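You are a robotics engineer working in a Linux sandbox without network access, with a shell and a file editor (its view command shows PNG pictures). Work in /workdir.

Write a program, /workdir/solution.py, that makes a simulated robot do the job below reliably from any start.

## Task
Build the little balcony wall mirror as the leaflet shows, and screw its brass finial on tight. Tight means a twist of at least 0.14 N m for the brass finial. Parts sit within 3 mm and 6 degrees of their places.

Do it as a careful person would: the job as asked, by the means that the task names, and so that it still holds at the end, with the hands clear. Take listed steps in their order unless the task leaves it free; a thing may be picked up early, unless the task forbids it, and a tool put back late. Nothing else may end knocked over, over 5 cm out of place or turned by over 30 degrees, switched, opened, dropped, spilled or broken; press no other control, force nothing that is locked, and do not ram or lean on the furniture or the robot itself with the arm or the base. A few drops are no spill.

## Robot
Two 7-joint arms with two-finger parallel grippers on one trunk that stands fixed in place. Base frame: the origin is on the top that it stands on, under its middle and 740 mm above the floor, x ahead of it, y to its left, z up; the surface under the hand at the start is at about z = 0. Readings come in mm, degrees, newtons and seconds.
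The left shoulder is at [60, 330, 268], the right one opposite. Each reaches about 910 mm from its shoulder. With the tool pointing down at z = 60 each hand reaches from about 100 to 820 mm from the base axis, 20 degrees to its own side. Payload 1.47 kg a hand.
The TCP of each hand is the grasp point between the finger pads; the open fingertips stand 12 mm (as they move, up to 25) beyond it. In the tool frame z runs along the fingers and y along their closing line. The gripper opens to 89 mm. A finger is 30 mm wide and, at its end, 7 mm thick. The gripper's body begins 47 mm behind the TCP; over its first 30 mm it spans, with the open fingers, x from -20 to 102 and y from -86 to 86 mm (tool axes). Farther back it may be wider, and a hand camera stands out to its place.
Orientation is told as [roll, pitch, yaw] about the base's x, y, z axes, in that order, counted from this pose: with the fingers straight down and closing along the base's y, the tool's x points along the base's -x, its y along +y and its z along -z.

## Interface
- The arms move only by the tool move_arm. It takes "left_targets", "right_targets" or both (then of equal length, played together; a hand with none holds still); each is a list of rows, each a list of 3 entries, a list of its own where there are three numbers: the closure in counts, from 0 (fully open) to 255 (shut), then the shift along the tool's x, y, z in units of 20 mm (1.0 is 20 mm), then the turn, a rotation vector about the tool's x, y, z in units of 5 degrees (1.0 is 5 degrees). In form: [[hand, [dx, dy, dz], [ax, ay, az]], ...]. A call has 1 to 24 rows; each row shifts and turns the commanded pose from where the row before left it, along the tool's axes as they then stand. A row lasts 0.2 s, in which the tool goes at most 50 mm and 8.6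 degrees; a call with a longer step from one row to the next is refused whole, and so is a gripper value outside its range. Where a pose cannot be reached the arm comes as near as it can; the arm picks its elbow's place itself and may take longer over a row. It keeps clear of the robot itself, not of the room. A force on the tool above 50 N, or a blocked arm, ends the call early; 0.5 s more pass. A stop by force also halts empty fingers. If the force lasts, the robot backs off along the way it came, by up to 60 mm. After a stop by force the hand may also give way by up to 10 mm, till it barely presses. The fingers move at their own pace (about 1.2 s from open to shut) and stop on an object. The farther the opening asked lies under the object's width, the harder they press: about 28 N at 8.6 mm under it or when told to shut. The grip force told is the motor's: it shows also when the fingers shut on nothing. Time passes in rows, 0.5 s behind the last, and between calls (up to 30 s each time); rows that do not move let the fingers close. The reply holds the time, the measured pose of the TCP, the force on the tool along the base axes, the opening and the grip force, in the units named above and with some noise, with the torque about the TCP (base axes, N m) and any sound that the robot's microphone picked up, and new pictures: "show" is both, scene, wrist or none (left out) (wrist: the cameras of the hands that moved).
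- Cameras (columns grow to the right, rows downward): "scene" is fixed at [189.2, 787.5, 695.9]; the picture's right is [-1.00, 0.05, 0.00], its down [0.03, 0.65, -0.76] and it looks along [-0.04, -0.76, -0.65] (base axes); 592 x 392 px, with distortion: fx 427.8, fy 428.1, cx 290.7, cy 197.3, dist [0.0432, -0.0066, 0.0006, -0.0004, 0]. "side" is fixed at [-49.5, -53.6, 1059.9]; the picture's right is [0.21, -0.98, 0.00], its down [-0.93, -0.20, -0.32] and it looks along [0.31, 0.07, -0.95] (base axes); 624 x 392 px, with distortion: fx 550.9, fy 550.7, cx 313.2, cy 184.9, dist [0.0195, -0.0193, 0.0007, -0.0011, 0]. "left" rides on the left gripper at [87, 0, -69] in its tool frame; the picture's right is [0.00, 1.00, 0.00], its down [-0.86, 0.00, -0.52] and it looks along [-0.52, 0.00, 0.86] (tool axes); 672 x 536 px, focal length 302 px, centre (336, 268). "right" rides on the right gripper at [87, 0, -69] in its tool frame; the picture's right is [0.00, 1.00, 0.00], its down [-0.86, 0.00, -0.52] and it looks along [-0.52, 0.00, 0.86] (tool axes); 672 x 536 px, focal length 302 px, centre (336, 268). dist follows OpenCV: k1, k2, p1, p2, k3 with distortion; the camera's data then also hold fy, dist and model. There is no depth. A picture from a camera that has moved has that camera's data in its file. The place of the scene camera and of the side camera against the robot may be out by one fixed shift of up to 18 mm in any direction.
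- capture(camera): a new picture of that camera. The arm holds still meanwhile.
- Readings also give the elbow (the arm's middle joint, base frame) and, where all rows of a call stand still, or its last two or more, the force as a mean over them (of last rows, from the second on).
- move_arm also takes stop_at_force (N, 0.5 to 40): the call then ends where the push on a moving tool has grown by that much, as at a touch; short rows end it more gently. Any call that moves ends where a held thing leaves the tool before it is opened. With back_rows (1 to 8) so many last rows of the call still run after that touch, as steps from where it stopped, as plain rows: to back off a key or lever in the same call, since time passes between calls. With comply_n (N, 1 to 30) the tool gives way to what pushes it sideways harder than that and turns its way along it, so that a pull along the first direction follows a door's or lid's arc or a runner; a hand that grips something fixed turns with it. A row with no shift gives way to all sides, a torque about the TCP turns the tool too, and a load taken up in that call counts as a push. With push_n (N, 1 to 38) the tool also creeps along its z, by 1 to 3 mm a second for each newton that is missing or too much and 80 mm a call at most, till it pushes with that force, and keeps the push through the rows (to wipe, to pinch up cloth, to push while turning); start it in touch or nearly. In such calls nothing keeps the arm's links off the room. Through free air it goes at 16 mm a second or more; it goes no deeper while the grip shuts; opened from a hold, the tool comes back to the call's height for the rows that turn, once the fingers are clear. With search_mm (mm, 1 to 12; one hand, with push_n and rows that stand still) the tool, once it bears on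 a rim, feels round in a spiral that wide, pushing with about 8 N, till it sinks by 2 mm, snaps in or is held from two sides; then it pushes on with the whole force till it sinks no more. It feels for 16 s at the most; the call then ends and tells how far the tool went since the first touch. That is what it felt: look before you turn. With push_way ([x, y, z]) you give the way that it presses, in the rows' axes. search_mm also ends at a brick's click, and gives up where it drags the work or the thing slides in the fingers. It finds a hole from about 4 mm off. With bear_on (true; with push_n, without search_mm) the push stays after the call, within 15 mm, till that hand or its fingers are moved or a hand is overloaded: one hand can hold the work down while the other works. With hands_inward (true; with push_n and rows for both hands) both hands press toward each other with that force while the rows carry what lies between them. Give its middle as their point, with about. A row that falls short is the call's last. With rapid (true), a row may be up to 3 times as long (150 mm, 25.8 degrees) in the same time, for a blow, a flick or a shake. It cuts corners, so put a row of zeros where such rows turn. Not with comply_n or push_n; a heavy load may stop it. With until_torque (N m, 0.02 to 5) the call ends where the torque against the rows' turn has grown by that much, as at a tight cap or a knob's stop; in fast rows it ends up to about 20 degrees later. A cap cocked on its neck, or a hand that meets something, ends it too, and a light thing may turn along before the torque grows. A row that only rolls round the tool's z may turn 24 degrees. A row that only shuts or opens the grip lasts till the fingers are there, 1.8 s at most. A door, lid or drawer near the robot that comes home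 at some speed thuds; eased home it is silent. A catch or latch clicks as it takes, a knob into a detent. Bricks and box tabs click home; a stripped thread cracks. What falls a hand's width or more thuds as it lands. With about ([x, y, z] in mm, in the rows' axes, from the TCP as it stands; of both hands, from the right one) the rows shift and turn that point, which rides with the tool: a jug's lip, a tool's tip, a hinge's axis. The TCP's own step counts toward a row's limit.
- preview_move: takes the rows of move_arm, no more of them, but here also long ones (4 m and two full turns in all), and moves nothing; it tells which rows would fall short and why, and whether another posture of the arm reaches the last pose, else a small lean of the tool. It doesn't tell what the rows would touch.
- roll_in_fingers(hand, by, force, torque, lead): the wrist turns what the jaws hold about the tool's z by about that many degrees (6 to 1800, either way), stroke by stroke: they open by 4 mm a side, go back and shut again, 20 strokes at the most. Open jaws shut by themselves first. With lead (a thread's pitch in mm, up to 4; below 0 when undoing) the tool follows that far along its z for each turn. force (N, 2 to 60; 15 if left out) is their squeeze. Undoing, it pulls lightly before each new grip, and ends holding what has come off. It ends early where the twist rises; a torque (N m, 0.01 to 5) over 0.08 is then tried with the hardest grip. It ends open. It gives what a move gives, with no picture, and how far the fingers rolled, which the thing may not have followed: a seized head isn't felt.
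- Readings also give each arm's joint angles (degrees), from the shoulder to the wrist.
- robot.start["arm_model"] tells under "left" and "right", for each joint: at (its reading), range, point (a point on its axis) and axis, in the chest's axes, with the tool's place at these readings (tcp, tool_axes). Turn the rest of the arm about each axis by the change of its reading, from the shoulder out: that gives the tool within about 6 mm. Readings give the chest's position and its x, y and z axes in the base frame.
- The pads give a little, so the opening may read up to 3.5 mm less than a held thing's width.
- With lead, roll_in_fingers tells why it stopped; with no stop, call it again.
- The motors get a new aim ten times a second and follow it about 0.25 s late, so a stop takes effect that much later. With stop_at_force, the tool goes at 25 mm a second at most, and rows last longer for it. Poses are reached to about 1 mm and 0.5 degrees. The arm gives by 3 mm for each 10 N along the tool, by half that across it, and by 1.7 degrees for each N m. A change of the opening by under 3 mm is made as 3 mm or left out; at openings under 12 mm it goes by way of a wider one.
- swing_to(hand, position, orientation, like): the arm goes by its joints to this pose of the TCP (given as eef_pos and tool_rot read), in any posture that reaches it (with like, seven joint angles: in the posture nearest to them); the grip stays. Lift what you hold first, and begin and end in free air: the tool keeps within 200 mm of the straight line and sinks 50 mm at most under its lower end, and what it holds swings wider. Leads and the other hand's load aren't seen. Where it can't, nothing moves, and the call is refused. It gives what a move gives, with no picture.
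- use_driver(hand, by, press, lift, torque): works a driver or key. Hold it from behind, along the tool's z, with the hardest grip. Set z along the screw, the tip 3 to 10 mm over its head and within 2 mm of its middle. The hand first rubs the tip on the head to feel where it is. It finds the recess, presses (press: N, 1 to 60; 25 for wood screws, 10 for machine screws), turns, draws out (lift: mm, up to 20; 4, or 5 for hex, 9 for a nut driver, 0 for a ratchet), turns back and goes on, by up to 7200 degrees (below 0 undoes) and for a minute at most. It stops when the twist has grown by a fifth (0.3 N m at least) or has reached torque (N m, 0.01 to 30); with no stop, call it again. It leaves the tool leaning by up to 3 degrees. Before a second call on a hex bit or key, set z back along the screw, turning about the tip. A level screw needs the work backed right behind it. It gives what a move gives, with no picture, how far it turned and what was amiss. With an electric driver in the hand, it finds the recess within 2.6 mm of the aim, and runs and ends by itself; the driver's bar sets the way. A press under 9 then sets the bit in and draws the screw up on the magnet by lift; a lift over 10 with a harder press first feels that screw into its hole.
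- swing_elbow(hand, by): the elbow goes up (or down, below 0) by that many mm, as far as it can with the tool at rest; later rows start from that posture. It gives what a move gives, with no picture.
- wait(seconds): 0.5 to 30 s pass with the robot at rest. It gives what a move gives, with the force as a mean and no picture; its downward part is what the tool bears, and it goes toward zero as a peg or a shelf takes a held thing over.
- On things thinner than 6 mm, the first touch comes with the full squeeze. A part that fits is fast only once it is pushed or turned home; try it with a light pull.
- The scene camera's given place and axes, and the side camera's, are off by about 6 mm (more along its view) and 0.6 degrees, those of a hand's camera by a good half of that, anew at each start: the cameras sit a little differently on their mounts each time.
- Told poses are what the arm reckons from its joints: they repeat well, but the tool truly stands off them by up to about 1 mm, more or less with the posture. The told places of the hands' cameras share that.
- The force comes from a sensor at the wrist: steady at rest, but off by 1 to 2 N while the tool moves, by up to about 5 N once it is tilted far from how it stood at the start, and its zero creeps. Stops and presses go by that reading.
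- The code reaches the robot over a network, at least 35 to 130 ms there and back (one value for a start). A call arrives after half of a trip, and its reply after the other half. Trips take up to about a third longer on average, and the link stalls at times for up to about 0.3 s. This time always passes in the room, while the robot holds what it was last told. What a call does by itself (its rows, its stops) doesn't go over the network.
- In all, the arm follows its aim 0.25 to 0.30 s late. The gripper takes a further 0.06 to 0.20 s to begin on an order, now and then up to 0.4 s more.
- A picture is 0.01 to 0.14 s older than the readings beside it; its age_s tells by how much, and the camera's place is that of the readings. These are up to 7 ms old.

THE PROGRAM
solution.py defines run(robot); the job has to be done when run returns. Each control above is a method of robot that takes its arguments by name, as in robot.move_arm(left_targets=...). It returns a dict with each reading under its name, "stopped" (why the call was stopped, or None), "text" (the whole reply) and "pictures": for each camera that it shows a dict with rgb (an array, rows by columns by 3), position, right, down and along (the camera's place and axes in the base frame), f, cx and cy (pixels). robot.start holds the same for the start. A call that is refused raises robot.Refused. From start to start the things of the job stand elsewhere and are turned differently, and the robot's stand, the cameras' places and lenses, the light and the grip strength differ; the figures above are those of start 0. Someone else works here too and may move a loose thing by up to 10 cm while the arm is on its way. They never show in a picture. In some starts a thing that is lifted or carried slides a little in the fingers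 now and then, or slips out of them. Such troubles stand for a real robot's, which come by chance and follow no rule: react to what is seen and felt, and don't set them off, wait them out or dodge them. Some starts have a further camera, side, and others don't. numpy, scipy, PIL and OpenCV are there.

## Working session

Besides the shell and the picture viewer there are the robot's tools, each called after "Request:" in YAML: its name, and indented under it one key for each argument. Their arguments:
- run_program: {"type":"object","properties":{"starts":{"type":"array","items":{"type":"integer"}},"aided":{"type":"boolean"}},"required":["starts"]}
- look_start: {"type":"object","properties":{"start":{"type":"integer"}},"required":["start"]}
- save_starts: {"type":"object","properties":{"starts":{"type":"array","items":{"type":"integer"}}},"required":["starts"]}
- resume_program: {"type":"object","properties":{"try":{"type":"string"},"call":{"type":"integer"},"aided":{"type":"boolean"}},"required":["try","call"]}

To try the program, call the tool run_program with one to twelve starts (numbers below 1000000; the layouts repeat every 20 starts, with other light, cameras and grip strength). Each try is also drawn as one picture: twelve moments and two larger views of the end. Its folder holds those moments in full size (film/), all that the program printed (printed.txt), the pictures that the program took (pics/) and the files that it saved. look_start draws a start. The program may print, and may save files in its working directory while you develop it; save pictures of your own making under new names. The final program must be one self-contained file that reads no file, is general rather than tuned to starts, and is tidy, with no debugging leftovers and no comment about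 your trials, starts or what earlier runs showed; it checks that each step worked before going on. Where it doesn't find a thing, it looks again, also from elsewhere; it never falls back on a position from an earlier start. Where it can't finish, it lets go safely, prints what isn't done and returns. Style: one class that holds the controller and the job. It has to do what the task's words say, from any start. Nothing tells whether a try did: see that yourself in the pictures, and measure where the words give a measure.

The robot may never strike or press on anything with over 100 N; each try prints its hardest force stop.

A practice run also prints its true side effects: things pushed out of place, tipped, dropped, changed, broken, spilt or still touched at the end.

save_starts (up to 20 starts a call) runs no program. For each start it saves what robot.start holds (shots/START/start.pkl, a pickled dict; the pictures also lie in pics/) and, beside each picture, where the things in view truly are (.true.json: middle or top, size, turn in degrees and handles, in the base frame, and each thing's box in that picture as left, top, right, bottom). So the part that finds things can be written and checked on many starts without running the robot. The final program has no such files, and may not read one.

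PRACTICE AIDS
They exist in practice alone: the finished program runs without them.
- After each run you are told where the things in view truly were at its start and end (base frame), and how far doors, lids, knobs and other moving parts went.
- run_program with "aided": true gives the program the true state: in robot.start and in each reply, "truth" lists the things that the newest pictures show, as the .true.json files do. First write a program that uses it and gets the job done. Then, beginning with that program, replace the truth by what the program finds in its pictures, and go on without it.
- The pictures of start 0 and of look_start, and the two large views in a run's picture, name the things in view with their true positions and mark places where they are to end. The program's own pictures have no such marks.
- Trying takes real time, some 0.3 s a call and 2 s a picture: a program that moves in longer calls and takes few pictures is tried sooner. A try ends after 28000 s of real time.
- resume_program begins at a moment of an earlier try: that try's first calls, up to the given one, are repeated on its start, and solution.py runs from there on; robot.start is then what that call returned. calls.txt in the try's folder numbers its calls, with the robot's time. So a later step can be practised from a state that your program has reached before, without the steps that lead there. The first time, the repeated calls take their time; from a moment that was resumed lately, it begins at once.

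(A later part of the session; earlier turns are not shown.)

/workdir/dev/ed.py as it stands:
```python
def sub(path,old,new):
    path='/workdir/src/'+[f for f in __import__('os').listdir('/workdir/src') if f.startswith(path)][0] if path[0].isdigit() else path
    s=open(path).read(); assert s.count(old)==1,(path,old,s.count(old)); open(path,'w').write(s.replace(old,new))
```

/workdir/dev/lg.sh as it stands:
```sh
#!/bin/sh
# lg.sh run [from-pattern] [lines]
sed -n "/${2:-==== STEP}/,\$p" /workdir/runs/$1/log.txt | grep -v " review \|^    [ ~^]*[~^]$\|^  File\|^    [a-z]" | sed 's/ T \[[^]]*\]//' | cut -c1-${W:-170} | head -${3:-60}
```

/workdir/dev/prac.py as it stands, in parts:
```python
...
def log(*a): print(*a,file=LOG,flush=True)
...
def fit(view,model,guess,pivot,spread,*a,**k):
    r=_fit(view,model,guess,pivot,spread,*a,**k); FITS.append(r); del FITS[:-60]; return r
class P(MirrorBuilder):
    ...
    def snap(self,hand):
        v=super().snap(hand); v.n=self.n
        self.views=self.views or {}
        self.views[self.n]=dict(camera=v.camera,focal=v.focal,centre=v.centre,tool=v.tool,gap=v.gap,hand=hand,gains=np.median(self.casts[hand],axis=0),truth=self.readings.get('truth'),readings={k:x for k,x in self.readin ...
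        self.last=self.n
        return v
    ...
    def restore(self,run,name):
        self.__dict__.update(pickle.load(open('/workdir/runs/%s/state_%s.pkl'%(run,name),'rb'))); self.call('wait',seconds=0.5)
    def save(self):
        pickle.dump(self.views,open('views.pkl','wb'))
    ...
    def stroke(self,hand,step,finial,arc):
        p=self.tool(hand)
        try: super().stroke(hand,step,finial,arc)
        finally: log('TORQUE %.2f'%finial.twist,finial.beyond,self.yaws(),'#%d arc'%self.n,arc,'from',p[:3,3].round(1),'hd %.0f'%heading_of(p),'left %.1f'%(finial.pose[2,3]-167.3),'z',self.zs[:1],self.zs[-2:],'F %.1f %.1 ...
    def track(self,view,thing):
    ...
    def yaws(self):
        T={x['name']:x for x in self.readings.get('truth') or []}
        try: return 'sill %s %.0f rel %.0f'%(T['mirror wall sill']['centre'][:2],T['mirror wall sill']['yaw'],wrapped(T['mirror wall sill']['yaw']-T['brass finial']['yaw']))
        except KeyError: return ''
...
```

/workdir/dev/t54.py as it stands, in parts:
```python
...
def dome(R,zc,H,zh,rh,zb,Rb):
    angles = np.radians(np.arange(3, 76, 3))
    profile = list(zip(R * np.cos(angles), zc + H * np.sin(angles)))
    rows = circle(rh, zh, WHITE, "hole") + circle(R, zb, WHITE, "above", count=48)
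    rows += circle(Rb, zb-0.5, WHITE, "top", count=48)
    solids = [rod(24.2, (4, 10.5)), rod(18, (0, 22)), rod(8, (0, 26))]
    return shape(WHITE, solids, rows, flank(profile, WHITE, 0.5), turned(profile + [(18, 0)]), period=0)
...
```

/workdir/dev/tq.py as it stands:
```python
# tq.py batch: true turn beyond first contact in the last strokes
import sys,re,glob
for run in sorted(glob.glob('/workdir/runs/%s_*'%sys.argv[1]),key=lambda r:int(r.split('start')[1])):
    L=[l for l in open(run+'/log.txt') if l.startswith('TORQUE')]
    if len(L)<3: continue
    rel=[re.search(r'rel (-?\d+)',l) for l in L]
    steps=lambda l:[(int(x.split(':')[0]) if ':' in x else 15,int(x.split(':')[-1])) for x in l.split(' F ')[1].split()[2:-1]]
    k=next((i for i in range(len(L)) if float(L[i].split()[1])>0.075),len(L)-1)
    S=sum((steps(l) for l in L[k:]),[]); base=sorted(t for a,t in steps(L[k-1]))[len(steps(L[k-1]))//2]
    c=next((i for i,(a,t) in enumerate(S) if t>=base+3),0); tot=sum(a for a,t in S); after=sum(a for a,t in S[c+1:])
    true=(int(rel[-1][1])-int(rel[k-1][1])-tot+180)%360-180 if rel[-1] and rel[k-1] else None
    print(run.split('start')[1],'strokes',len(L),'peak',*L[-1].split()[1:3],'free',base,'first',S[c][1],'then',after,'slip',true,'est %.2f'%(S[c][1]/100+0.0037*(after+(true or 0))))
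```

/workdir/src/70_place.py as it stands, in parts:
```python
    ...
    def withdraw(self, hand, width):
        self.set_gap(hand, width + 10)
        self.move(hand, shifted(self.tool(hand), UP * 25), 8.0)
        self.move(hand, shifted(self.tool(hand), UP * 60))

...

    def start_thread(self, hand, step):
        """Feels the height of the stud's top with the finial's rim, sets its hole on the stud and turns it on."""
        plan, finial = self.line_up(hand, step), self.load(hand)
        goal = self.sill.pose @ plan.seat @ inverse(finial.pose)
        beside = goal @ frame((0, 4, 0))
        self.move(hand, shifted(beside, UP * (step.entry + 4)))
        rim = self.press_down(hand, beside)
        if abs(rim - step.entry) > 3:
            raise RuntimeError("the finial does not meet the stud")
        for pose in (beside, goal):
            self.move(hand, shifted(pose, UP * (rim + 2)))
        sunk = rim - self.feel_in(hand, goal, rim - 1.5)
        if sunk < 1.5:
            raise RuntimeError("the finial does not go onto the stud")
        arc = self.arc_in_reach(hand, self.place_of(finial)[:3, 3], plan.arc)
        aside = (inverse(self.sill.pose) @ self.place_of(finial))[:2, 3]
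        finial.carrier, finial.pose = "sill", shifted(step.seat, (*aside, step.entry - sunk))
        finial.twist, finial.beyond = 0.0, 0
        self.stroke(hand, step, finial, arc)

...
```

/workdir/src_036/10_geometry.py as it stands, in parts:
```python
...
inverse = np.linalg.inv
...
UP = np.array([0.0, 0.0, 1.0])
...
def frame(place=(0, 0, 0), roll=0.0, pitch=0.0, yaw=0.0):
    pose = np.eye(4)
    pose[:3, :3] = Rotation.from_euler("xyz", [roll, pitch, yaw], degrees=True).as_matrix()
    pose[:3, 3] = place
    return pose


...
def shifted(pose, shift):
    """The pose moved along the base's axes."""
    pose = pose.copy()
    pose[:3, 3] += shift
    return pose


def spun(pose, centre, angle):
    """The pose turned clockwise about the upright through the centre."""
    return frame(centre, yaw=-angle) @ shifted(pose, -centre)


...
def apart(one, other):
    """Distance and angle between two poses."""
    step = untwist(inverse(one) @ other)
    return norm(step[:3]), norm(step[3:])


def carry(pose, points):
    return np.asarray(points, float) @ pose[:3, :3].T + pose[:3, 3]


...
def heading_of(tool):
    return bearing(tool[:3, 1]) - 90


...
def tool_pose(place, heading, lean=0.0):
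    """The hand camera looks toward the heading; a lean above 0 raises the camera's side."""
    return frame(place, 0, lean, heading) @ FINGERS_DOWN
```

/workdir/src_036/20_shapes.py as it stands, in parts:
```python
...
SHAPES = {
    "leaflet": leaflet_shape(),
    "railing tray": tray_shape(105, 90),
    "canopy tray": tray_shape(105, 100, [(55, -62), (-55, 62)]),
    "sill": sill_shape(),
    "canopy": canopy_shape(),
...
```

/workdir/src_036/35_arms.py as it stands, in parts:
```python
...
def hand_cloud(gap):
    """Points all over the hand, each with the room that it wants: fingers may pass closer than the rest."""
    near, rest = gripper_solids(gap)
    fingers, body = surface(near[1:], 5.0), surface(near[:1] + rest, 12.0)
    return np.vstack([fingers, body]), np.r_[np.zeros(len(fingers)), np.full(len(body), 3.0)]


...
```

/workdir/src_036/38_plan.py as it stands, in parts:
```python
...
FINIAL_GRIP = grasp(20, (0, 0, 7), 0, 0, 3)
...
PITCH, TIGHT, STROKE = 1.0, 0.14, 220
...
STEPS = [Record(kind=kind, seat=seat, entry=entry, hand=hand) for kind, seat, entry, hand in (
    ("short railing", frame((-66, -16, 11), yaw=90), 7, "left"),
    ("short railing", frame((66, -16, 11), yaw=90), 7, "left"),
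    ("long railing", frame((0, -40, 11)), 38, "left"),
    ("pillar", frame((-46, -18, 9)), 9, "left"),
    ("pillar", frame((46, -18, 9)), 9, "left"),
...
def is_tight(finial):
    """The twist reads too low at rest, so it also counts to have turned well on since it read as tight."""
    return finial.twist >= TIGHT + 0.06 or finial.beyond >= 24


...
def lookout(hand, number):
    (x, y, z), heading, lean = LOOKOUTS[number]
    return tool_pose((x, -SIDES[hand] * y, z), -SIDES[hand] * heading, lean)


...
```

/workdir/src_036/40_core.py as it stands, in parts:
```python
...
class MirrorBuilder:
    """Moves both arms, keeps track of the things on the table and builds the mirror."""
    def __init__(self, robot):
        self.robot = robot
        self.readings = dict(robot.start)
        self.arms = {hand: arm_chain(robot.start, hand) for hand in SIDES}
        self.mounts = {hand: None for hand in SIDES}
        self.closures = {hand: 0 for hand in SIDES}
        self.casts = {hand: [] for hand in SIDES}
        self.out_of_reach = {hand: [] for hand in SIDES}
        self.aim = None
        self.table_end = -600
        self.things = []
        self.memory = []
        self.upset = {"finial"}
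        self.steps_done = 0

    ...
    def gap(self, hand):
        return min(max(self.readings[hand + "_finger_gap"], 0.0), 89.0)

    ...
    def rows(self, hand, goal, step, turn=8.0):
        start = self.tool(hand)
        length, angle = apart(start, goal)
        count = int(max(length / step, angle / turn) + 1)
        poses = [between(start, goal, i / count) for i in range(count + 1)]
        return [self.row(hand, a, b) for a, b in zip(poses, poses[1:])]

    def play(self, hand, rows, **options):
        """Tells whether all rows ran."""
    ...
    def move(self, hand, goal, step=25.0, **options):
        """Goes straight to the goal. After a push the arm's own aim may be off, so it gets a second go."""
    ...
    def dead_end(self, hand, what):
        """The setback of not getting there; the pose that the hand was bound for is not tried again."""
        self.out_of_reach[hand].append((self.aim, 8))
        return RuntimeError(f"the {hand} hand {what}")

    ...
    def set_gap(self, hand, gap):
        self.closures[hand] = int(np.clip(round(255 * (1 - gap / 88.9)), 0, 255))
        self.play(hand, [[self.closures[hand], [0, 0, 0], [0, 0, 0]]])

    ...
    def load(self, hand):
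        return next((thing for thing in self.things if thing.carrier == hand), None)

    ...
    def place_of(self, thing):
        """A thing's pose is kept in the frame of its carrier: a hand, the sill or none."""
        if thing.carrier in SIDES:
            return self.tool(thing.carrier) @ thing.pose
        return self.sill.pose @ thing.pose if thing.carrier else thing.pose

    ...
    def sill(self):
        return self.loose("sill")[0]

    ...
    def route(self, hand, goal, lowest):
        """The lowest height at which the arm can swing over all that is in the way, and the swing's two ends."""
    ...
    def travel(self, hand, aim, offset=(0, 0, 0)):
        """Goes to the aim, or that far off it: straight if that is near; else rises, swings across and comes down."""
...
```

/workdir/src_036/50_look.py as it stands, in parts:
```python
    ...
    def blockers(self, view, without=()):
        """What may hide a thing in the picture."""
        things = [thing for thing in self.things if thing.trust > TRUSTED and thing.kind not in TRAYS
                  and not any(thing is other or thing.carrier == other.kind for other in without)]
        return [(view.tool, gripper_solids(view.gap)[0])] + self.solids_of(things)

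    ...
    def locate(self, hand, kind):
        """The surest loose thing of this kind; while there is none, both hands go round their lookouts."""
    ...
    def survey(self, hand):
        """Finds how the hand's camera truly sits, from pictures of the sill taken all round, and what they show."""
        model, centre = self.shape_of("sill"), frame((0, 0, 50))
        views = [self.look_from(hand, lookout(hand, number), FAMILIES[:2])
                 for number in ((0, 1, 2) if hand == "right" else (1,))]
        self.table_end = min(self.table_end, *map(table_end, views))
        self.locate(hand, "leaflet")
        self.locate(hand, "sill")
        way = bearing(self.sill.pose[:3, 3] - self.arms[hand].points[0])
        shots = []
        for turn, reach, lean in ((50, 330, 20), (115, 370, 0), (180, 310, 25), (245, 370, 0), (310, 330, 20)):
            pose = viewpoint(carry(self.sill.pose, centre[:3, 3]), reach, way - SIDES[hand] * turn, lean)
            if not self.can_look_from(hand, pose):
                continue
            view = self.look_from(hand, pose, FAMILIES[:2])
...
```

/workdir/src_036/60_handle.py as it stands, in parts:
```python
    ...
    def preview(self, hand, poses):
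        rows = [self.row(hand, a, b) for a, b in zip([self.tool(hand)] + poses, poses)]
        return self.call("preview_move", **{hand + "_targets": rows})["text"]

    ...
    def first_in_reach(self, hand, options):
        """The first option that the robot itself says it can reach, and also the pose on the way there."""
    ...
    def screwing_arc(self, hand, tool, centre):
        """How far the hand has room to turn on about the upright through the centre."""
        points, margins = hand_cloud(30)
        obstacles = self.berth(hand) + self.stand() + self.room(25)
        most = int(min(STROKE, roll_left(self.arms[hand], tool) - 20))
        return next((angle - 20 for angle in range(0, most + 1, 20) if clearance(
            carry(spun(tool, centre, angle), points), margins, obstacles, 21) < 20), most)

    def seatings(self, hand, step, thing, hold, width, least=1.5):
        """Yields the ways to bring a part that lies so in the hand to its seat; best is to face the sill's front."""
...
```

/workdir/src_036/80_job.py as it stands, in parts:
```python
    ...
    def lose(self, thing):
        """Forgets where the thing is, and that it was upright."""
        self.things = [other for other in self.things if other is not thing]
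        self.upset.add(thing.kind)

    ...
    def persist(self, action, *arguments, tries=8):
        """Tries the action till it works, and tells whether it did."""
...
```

```bash
cd /workdir; cat > /tmp/e6.py <<'E'
exec(open('/workdir/dev/ed.py').read())
s=open('/workdir/src/70_place.py').read()
a=s.index('        arc = self.arc_in_reach(hand, self.place_of(finial)[:3, 3], plan.arc)\n        aside')
s=s[:a]+'''        arc = self.arc_in_reach(hand, finial, plan.arc)
        aside = (inverse(self.sill.pose) @ self.place_of(finial))[:2, 3]
        finial.carrier, finial.pose = "sill", shifted(step.seat, (*aside, step.entry - sunk))
        finial.twist, finial.beyond, finial.tries = 0.0, 0, 2
        self.stroke(hand, step, finial, arc)

    def arc_in_reach(self, hand, finial, most):
        """How far the robot says that the hand can turn on about the finial, with some to spare."""
        poses = [spun(self.tool(hand), self.place_of(finial)[:3, 3], angle) for angle in range(20, most + 21, 20)]
        while len(poses) > 2:
            if "every row is in reach" in self.preview(hand, poses):
                return 20 * len(poses) - 20
            poses.pop()
        raise self.dead_end(hand, "has no room to turn the finial")

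    def spin(self, hand, pivot, angle, shift=np.zeros(3), **options):
        """Turns the tool clockwise about the upright through the pivot, which is a point in its own frame."""
        count, tool = int(abs(angle) / 8) + 2, self.tool(hand)
        row = self.row(hand, tool, shifted(spun(tool, carry(tool, pivot), angle / count), shift / count))
        if not self.play(hand, [row] * count, **options):
            raise self.dead_end(hand, "is stopped as it turns")

    def stroke(self, hand, step, finial, arc):
        """Turns the finial on, then lets go and turns back. It ends early where the fingers slide down to the dome.

        So that the mirror stays where it is, the hand presses it onto the table and gives way to it sideways.
        """
        pivot, heading = carry(inverse(self.tool(hand)), self.place_of(finial)[:3, 3]), heading_of(self.tool(hand))
        lowest = (self.sill.pose @ step.seat @ FINIAL_GRIP.tool)[2, 3] - 3.3
        zero, torque, turned = self.readings[hand + "_torque"][2], 0.0, 0
        try:
            self.set_gap(hand, 0)
            if abs(self.gap(hand) - FINIAL_GRIP.width) > 3:
                raise RuntimeError("the fingers missed the finial")
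            while turned < arc - 10 and self.tool(hand)[2, 3] > lowest and not is_tight(finial):
                angle, before = 3 if max(torque, finial.twist / 2) > 0.05 else 15, torque
                give = np.multiply(self.readings[hand + "_force"], (0.08, 0.08, 0))
                self.spin(hand, pivot, angle, give, push_n=6 + 15 * finial.twist)
                torque, turned = self.readings[hand + "_torque"][2] - zero, turned + angle
                finial.beyond += angle * (finial.twist >= TIGHT)
                finial.twist = max(finial.twist, (before + torque) / 2)
        finally:
            finial.pose[2, 3] = max(step.seat[2, 3], finial.pose[2, 3] - PITCH * turned / 360)
            self.play(hand, self.rows(hand, shifted(self.tool(hand), 3 * UP), 25))
            self.set_gap(hand, FINIAL_GRIP.width + 20)
            self.spin(hand, pivot, 45 - (heading - heading_of(self.tool(hand)) + 45) % 360)

    def follow(self, hand, finial):
        """Finds the finial on its stud in front of the open fingers, and from that how the mirror has shifted."""
        view, pose = self.snap(hand), self.place_of(finial)
        result = fit(view, SHAPES["finial"], pose, pose, (3, 3, 0.5, 0.3, 0.3, 1), self.blockers(view, [finial]))
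        finial.tries = 2 if result.match > 0.4 else finial.tries - 1
        if finial.tries < 0:
            self.lose(finial)
        if finial.tries < 2:
            self.sill.trust = 0.0
            raise RuntimeError("the finial is not where it seems to be")
        self.sill.pose = shifted(self.sill.pose, (result.pose - pose)[:3, 3] * (1, 1, 0))

    def fasten(self, hand, step, finial):
        """Takes hold of the finial on its stud again and again, till it is tight."""
        self.locate(hand, "sill")
        plan = self.first_in_reach(hand, self.seatings(hand, step, finial, inverse(FINIAL_GRIP.tool), FINIAL_GRIP.width))
        if plan is None:
            raise RuntimeError(f"the {hand} hand finds no way to the finial")
        if max(apart(self.tool(hand), plan.tool)) > 20:
            self.set_gap(hand, FINIAL_GRIP.width + 20)
            self.travel(hand, plan.tool, UP * 50)
        for _ in range(4000 // plan.arc):
            self.follow(hand, finial)
            tool = self.sill.pose @ frame(finial.pose[:3, 3] - step.seat[:3, 3]) @ plan.seat @ FINIAL_GRIP.tool
            self.move(hand, tool, 5.0, stop_at_force=15)
            self.stroke(hand, step, finial, self.arc_in_reach(hand, finial, plan.arc))
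            if is_tight(finial):
                return self.withdraw(hand, FINIAL_GRIP.width + 10)
        raise RuntimeError("the finial does not get tight")

'''
open('/workdir/src/70_place.py','w').write(s)
sub('38','''    """The twist reads too low at rest, so it also counts to have turned well on since it read as tight."""
    return finial.twist >= TIGHT + 0.06 or finial.beyond >= 24
''','''    """The twist reads too low at rest, so the turn made since it first read as tight counts toward the margin."""
    return finial.twist + finial.beyond / 1500 >= TIGHT + 0.07
''')
sub('60','hand_cloud(30)','hand_cloud(FINIAL_GRIP.width + 20)')
sub('40','''        self.table_end = -600
''','''        self.table_end = int(min(-600, carry(self.tool("right"), hand_cloud(89)[0])[:, 1].min() - 30))
''')
sub('50','''        self.table_end = min(self.table_end, *map(table_end, views))
''','''        if hand == "right":
            self.table_end = min(map(table_end, views))
''')
sub('/workdir/dev/prac.py',"    def start_thread(","""    def follow(self,hand,finial):
        old=self.sill.pose
        try: super().follow(hand,finial)
        finally:
            T={x['name']:x for x in self.readings.get('truth') or []}; f=FITS[-1]
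            self.fol='fol m%.2f s%.2f %s'%(f.match,f.seen,f.change[:3].round(1).tolist())
    fol=''
    def start_thread(""")
sub('/workdir/dev/prac.py',"finial.beyond,self.yaws(),","finial.beyond,self.yaws(),self.fol,")
E
python3 /tmp/e6.py; sed -i "s/c=next((i for i,(a,t) in enumerate(S) if t>=base+3),0);/S=S or [(0,0)]; c=next((i for i,(a,t) in enumerate(S) if t>=base+3),0);/" dev/tq.py; cat > dev/run_x.py <<'E'
def run(robot):
    b=P(robot)
    try:
        b.restore('036_start39','thread'); b.load('right').tries=2
        b.persist(b.add,STEPS[7])
    except Exception: log(traceback.format_exc()); print('CRASH',traceback.format_exc()[-200:])
    b.save()
E
./mk.sh run_x; cat > /tmp/t.py <<'E'
exec(open('/workdir/dev/lib2.py').read())
for s in range(20):
    st=pickle.load(open('/workdir/shots/%d/start.pkl'%s,'rb')); b=MirrorBuilder(Record(start=st))
    r=[]
    for h,g in (('left',tool_pose((400,560,480),180)),('right',lookout('right',0))):
        try:
            z,f,l=b.route(h,g,0); r.append(z); b.readings[h+'_eef_pos']=g[:3,3]; b.readings[h+'_tool_rot']=[0,0,180]; b.readings[h+'_joint angles']=l.joints
        except RuntimeError: r.append('NO')
    print(s,b.table_end,r,end='; ')
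E
python3 /tmp/t.py
```

```text
1907 solution.py
0 -600 [298, 306]; 1 -600 [328, 329]; 2 -600 [270, 338]; 3 -787 [343, 277]; 4 -600 [298, 304]; 5 -600 [309, 347]; 6 -600 [342, 316]; 7 -600 [326, 317]; 8 -600 [319, 271]; 9 -600 [314, 348]; 10 -600 [341, 346]; 11 -600 [335, 368]; 12 -600 [311, 322]; 13 -600 [335, 310]; 14 -600 [301, 329]; 15 -600 [344, 279]; 16 -600 [306, 327]; 17 -600 [370, 284]; 18 -600 [317, 320]; 19 -600 [318, 279]; 
```

Request:
resume_program:
  try: "036_start39"
  call: 562
  aided: true

```text
start 39: the program ran to its end; ended at 1155 s after 372 calls; force stops 0; side effects: none; picture: runs/037_start39/film.png
truly, at the start (base frame, mm): mirror wall sill middle [259.0, -15.0, 88.0], turned 107.0 degrees; short railing middle [318.0, 351.0, 24.0], turned -101.0 degrees; short railing middle [300.0, 257.0, 24.0], turned -101.0 degrees; long railing middle [368.0, 292.0, 24.0], turned -101.0 degrees; turned pillar middle [265.0, 353.0, 66.0], turned -101.0 degrees; turned pillar middle [249.0, 275.0, 66.0], turned -101.0 degrees; red canopy middle [322.0, -270.0, 16.0], turned -88.0 degrees; white dome middle [216.0, -244.0, 19.0], turned 178.0 degrees; brass finial middle [96.0, -204.0, 10.0], turned -60.0 degrees; balcony mirror leaflet middle [554.0, -220.0, 133.0], turned -104.0 degrees; railing tray middle [314.0, 303.0, 8.0], turned -101.0 degrees; canopy tray middle [283.0, -271.0, 7.0], turned -88.0 degrees
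truly, at the end (base frame, mm): mirror wall sill middle [261.0, -27.0, 88.0], turned 106.0 degrees; short railing middle [284.0, -89.0, 30.0], turned -164.0 degrees; short railing middle [247.0, 38.0, 30.0], turned -164.0 degrees; long railing middle [289.0, -19.0, 30.0], turned -74.0 degrees; turned pillar middle [255.0, 19.0, 68.0], turned 124.0 degrees; turned pillar middle [280.0, -69.0, 68.0], turned -132.0 degrees; red canopy middle [257.0, -28.0, 129.0], turned 106.0 degrees; white dome middle [250.0, -30.0, 154.0], turned -149.0 degrees; brass finial middle [250.0, -30.0, 183.0], turned -12.0 degrees; canopy tray middle [283.0, -271.0, 7.0], turned -88.0 degrees; balcony mirror leaflet middle [554.0, -220.0, 133.0], turned -104.0 degrees; railing tray middle [313.0, 303.0, 8.0], turned -101.0 degrees
Setback: the finial has slipped out.
```

```bash
cd /workdir; W=300 dev/lg.sh 037_start39 "STEP 7" 100 | grep -v "hold\|sill True" | sed 's/ hd -*[0-9]*//; s/arc [0-9]* //'; python3 dev/tq.py 037
```

```text
==== STEP 7 finial t684
STASH thread call 563
==== STEP 7 finial t691
plan right seat finial [ 357.7 -564.9   13.8] y-154.3 t112.0 0.0s 0 previews None
plan left seat finial [ 357.7 -564.9   13.8] y-154.3 t112.0 0.0s 0 previews None
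plan right land finial [ 357.7 -564.9   13.8] y-154.3 t112.0 1.3s 4 previews cost 22.1 tool [ 352.9 -567.    34.8] lean -22 local [21.5  0.  -3. ]
plan left land finial [ 357.7 -564.9   13.8] y-154.3 t112.0 1.1s 0 previews None
leads_on True [ 356.3 -540.     9.6] y179.8 t89.7 0.9s
PRESS finial short 2.3 at [360.2, -541.2, 28.2] F [-0.3, -0.1, 1.2] #604
plan right seat finial [ 355.6 -540.3    9.6] y179.9 t90.0 0.0s 0 previews None
plan left seat finial [ 355.6 -540.3    9.6] y179.9 t90.0 0.0s 0 previews None
plan right land finial [ 355.6 -540.3    9.6] y179.9 t90.0 2.1s 4 previews cost 14.6 tool [ 335.  -540.3   28.9] lean 60 local [-19.4   0.   20.6]
leads_on True [ 344.1 -547.     4.8] y120.2 t29.8 0.5s
   REFUSED swing_to it found no way there; nothing moved
PRESS finial short 4.5 at [348.7, -553.2, 31.0] F [-0.3, -0.2, 1.1] #632
plan right seat finial [ 346.4 -550.5   -0.3] y-4.0 t0.1 0.5s 4 previews cost 9.4 tool [ 346.5 -550.6   26.6] lean -0 local [ 0.  0. 27.]
plan left seat finial [ 346.4 -550.5   -0.3] y-4.0 t0.1 0.7s 0 previews None
STASH thread call 653
PRESS finial short 8.2 at [254.5, -16.6, 202.6] F [-0.1, -0.2, 1.4] #666
PRESS finial short 5.5 at [250.3, -19.5, 199.9] F [-0.1, -0.4, 1.1] #669
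TORQUE 0.01 0 sill [261.0, -17.0] 107 rel -67  #688 from [250.3 -19.5 199.9] left 5.1 z (199.8,) (199.1, 199.6) F 3.6 2.1 2 3 3 4 3 4 4 3 3 3 3 3 3 -195:0
TORQUE 0.02 0 sill [261.0, -19.0] 106 rel 114 fol m0.86 s1.00 [-1.2, 0.1, -0.4] #711 from [250.9 -20.  200.5] left 4.5 z (201.5,) (199.5, 199.0) F 4.2 2.4 3 3 2 3 4 3 3 2 3 2 3 3 3 -195:1
TORQUE 0.02 0 sill [262.0, -19.0] 106 rel -55 fol m0.78 s1.00 [-1.9, 0.1, -0.4] #732 from [251.8 -22.8 201. ] left 4.0 z (200.9,) (199.7, 199.0) F 4.1 2.3 4 3 2 3 3 3 3 3 3 3 3 3 3 -195:0
TORQUE 0.02 0 sill [262.0, -20.0] 106 rel 141 fol m0.82 s1.00 [-0.7, -0.2, -0.4] #753 from [251.6 -23.5 199.6] left 3.4 z (199.5,) (198.9, 198.1) F 3.6 2.5 3 3 3 2 3 2 2 2 2 2 2 2 2 -195:0
TORQUE 0.02 0 sill [262.0, -21.0] 106 rel -24 fol m0.79 s1.00 [-1.1, -0.1, -0.4] #774 from [252.5 -23.7 200.3] left 2.9 z (199.9,) (199.0, 198.5) F 4.3 1.9 2 3 2 2 2 2 3 2 2 3 3 2 2 -195:1
TORQUE 0.03 0 sill [261.0, -22.0] 106 rel 158 fol m0.78 s1.00 [-0.7, 0.5, -0.4] #795 from [252.7 -25.2 198.6] left 2.3 z (198.4,) (196.8, 196.6) F 4.0 1.8 2 2 3 2 3 3 2 2 2 2 2 3 3 -195:1
TORQUE 0.03 0 sill [262.0, -23.0] 106 rel -8 fol m0.79 s1.00 [-0.9, 0.9, -0.4] #816 from [250.7 -26.3 198.4] left 1.8 z (198.5,) (197.6, 197.7) F 3.7 2.0 2 2 2 2 3 2 2 2 3 2 2 3 2 -195:0
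TORQUE 0.03 0 sill [262.0, -24.0] 107 rel -170 fol m0.81 s1.00 [-0.7, -0.6, -0.3] #837 from [252.3 -26.6 197.6] left 1.3 z (197.5,) (196.1, 195.5) F 4.5 2.2 3 2 3 2 3 3 2 2 2 2 2 3 3 -195:0
TORQUE 0.03 0 sill [261.0, -26.0] 107 rel 23 fol m0.85 s1.00 [-1.5, 0.6, -0.4] #858 from [252.5 -28.4 197.6] left 0.7 z (197.4,) (196.5, 195.5) F 4.4 2.1 3 2 2 3 3 3 2 3 2 3 3 3 2 -195:0
TORQUE 0.03 0 sill [261.0, -27.0] 107 rel -155 fol m0.80 s1.00 [-0.8, 1.2, -0.4] #879 from [251.  -29.4 197.3] left 0.2 z (197.0,) (195.6, 195.1) F 4.2 2.1 2 2 2 2 2 2 2 2 2 2 2 3 2 -195:1
TORQUE 0.03 0 sill [261.0, -27.0] 107 rel 38 fol m0.84 s1.00 [-1.1, 0.3, -0.3] #900 from [250.7 -30.2 196.4] left 0.0 z (196.3,) (195.6, 194.9) F 3.4 2.2 2 3 2 2 1 2 2 2 2 2 2 2 2 -195:0
TORQUE 0.20 39 sill [261.0, -27.0] 106 rel 118 fol m0.79 s1.00 [0.2, -0.0, -0.4] #929 from [250.8 -30.6 196.1] left 0.0 z (196.1,) (192.9, 191.4) F 3.5 1.8 2 2 4 8 3:8 3:10 3:11 3:12 3:17 3:14 3:13 3:10 3:9 3:6 3:3 3:2 3:0 3:-6 3:14 3:19 3:17 3:23 -114:0
#933 SEAT finial True m0.79 s0.91 [0.4, -0.1, -1.2, -0.3, -0.5, 0.0, -0.4]
39 strokes 12 peak 0.20 39 free 2 first 8 then 54 slip -34 est 0.15
```

```bash
cd /workdir; cat mk.sh; wc -l src/*.py; cat dev/run_a.py; cat dev/prac.py
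```

```text
#!/bin/sh
cd /workdir && cat src/*.py dev/prac.py dev/$1.py > solution.py && python3 -c "exec(open('solution.py').read().replace(\"open('log.txt','w')\",'None'))" && wc -l solution.py
  103 src/10_geometry.py
  272 src/20_shapes.py
  287 src/30_vision.py
  108 src/35_arms.py
  115 src/38_plan.py
  226 src/40_core.py
  182 src/50_look.py
  143 src/60_handle.py
   86 src/65_pick.py
  223 src/70_place.py
   56 src/80_job.py
 1801 total
def run(robot):
    b=P(robot)
    try: b.build()
    except Exception: log(traceback.format_exc()); print('CRASH',traceback.format_exc()[-200:])
    b.save()


# ---- practice wrapper (logging only)
import pickle,time,traceback
np.set_printoptions(precision=1,suppress=True,linewidth=200)
KIND={'mirror wall sill':'sill','short railing':'short railing','long railing':'long railing','turned pillar':'pillar','red canopy':'canopy','white dome':'dome','brass finial':'finial','balcony mirror leaflet':'leaflet','canopy tray':'canopy tray','railing tray':'railing tray'}
LOG=open('log.txt','w')
def log(*a): print(*a,file=LOG,flush=True)
def brief(p): return '%s y%.1f t%.1f'%(p[:3,3].round(1),bearing(p[:3,0]) if tilt_of(p)<45 or abs(p[2,0])<0.5 else bearing(p[:3,2]),tilt_of(p))
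_fit=fit; FITS=[]
def fit(view,model,guess,pivot,spread,*a,**k):
    r=_fit(view,model,guess,pivot,spread,*a,**k); FITS.append(r); del FITS[:-60]; return r
class P(MirrorBuilder):
    n=0; views=None
    def call(self,control,**a):
        try: r=super().call(control,**a)
        except self.robot.Refused as e: log('   REFUSED',control,str(e)[:200]); raise
        self.n+=1
        h=a.get('hand') or ('left' if 'left_targets' in a else 'right')
        if control=='preview_move': 'every row' in r['text'] or 'another posture' in r['text'] or log('   #%d preview'%self.n,h,r['text'].split('row 1:')[-1][:80])
        elif control!='capture' and ('short' in r['text'] or (r['stopped'] and 'as much as was asked' not in r['stopped']) or set(a)-{'left_targets','right_targets','hand','position','orientation','like','stop_at_force','push_n'} or 'sound' in r['text'].lower() or 'hear' in r['text'].lower()):
            log('   #%d t%.0f'%(self.n,r['time']),control,{k:v for k,v in a.items() if 'targets' not in k and k not in('hand','position','orientation','like')},'->',np.array(r[h+'_eef_pos']),'F',np.array(r[h+'_force']),'gap',r[h+'_finger_gap'],'|',r['stopped'],'|',' '.join(l for l in r['text'].split('\n') if not l.startswith(('left_','right_','time','chest','left joints','right joints','stopped')))[:260])
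        return r
    def snap(self,hand):
        v=super().snap(hand); v.n=self.n
        self.views=self.views or {}
        self.views[self.n]=dict(camera=v.camera,focal=v.focal,centre=v.centre,tool=v.tool,gap=v.gap,hand=hand,gains=np.median(self.casts[hand],axis=0),truth=self.readings.get('truth'),readings={k:x for k,x in self.readings.items() if k.startswith(('left_','right_'))},before=[(t.kind,self.place_of(t),t.carrier,t.trust) for t in self.things])
        self.last=self.n
        return v
    def note(self,view):
        self.views[view.n]['after']=[(t.kind,self.place_of(t),t.carrier,t.trust) for t in self.things]; self.views[view.n]['camera']=view.camera
    def review(self,view,*a,**k):
        t0=time.process_time(); super().review(view,*a,**k); self.note(view)
        if not (a or k): log('#%d review %s %.1fs:'%(view.n,view.hand,time.process_time()-t0),' '.join('%s%s:%.2f%s'%(t.kind[:3],t.kind.split()[-1][0],t.trust,self.err(t,view)) for t in sorted(self.things,key=lambda t:list(SHAPES).index(t.kind)) if not t.carrier))
    def err(self,t,view):
        tr=[x for x in self.views[view.n]['truth'] or [] if KIND.get(x['name'])==t.kind]
        if not tr or t.kind=='leaflet': return ''
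        m=SHAPES[t.kind]; pts=surface(m.solids,400.); c=carry(self.place_of(t),(pts.min(0)+pts.max(0))/2)
        x=min(tr,key=lambda x:norm(c-x['centre'])); e=norm(c-x['centre']); dy=wrapped(bearing(self.place_of(t)[:3,0])-x['yaw']) if m.period else 0
        if m.period==180: dy=wrapped(2*dy)/2
        dt=tilt_of(self.place_of(t))-x.get('tilt',0)
        return '(e%.0f,%.0f,%.0f)'%(e,dy,dt) if e>2.5 or abs(dy)>2.5 or abs(dt)>5 else ''
    def survey(self,hand):
        super().survey(hand); log('calibrated',hand,untwist(self.mounts[hand]).round(1).tolist(),'sill',brief(self.sill.pose),'table',self.table_end)
    def stash(self,name):
        pickle.dump({k:getattr(self,k) for k in ('things','mounts','casts','closures','upset','out_of_reach','arms','n','steps_done','table_end')},open('state_%s.pkl'%name,'wb')); log('STASH',name,'call',self.n)
    def restore(self,run,name):
        self.__dict__.update(pickle.load(open('/workdir/runs/%s/state_%s.pkl'%(run,name),'rb'))); self.call('wait',seconds=0.5)
    def save(self):
        pickle.dump(self.views,open('views.pkl','wb'))
    def leads_on(self,hand,step,pose):
        t0=time.process_time(); r=super().leads_on(hand,step,pose); log('leads_on',r,brief(pose),'%.1fs'%(time.process_time()-t0)); return r
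    def plan_grasp(self,hand,step,thing,*a):
        t0=time.process_time(); n=self.n; p=super().plan_grasp(hand,step,thing,*a)
        log('plan',hand,'land' if a[0] else 'seat',thing.kind,brief(thing.pose),'%.1fs %d previews'%(time.process_time()-t0,self.n-n),p and ('cost %.1f tool %s hd %.0f lean %.0f local %s'%(p.cost,p.tool[:3,3],bearing(p.tool[:3,1])-90,np.degrees(np.arcsin(p.tool[2,0])),p.grasp.tool[:3,3])))
        return p
    def check_hold(self,view):
        t=self.load(view.hand)
        old=t.pose; del FITS[:]
        try: super().check_hold(view)
        finally:
            self.note(view)
            log('#%d hold'%view.n,t.kind,' '.join('m%.2f s%.2f'%(r.match,r.seen) for r in FITS[:2]),'wide%.2f'%max(r.match for r in FITS[2:]) if FITS[2:] else '',untwist(t.pose@inverse(old)).round(1).tolist(),'gap',view.gap)
    def shows_seated(self,view,thing):
        r=super().shows_seated(view,thing); self.note(view); f=FITS[-1]
        log('#%d SEAT'%view.n,thing.kind,r,'m%.2f s%.2f'%(f.match,f.seen),f.change.round(1).tolist()); return r
    def add(self,step):
        i=[j for j,x in enumerate(STEPS) if x is step][0]
        if i not in self.stashed: self.stash(i); self.stashed=self.stashed+(i,)
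        log('==== STEP',i,step.kind,'t%.0f'%self.readings['time']); super().add(step)
    stashed=()
    def recover(self):
        log('SETBACK #%d'%self.n,traceback.format_exc().strip().split('\n')[-1],'|',' '.join(f.name for f in traceback.extract_tb(__import__('sys').exc_info()[2])[1:])); super().recover()
    def stroke(self,hand,step,finial,arc):
        p=self.tool(hand)
        try: super().stroke(hand,step,finial,arc)
        finally: log('TORQUE %.2f'%finial.twist,finial.beyond,self.yaws(),self.fol,'#%d arc'%self.n,arc,'from',p[:3,3].round(1),'hd %.0f'%heading_of(p),'left %.1f'%(finial.pose[2,3]-167.3),'z',self.zs[:1],self.zs[-2:],'F %.1f %.1f'%(max(self.fs+(0,)),np.mean(self.fs or 0)),' '.join(self.rolls)); self.rolls=self.zs=self.fs=()
    def track(self,view,thing):
        old=thing.pose; r=super().track(view,thing)
        if thing.kind=='sill' and self.load(view.hand): log('#%d sill'%view.n,r,'%.2f'%thing.trust,untwist(inverse(old)@thing.pose).round(2).tolist(),'z%.2f'%thing.pose[2,3])
        return r
    def spin(self,hand,c,*a,**k):
        super().spin(hand,c,*a,**k); r=self.readings; self.rolls=self.rolls+(('%.0f:'%a[0] if a[0]!=15 else '')+'%.0f'%(100*r[hand+'_torque'][2]),); self.zs+=(r[hand+'_eef_pos'][2],); self.fs+=(norm(r[hand+'_force'][:2]),)
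    rolls=zs=fs=()
    def yaws(self):
        T={x['name']:x for x in self.readings.get('truth') or []}
        try: return 'sill %s %.0f rel %.0f'%(T['mirror wall sill']['centre'][:2],T['mirror wall sill']['yaw'],wrapped(T['mirror wall sill']['yaw']-T['brass finial']['yaw']))
        except KeyError: return ''
    def follow(self,hand,finial):
        old=self.sill.pose
        try: super().follow(hand,finial)
        finally:
            T={x['name']:x for x in self.readings.get('truth') or []}; f=FITS[-1]
            self.fol='fol m%.2f s%.2f %s'%(f.match,f.seen,f.change[:3].round(1).tolist())
    fol=''
    def start_thread(self,hand,step):
        self.stash('thread'); super().start_thread(hand,step)
    def press_down(self,hand,goal,*a,**k):
        r=super().press_down(hand,goal,*a,**k); log('PRESS',self.load(hand).kind,'short %.1f'%r,'at',self.tool(hand)[:3,3].round(2).tolist(),'F',self.readings[hand+'_force'],'T',self.readings[hand+'_torque'],'#%d'%self.n); return r
```

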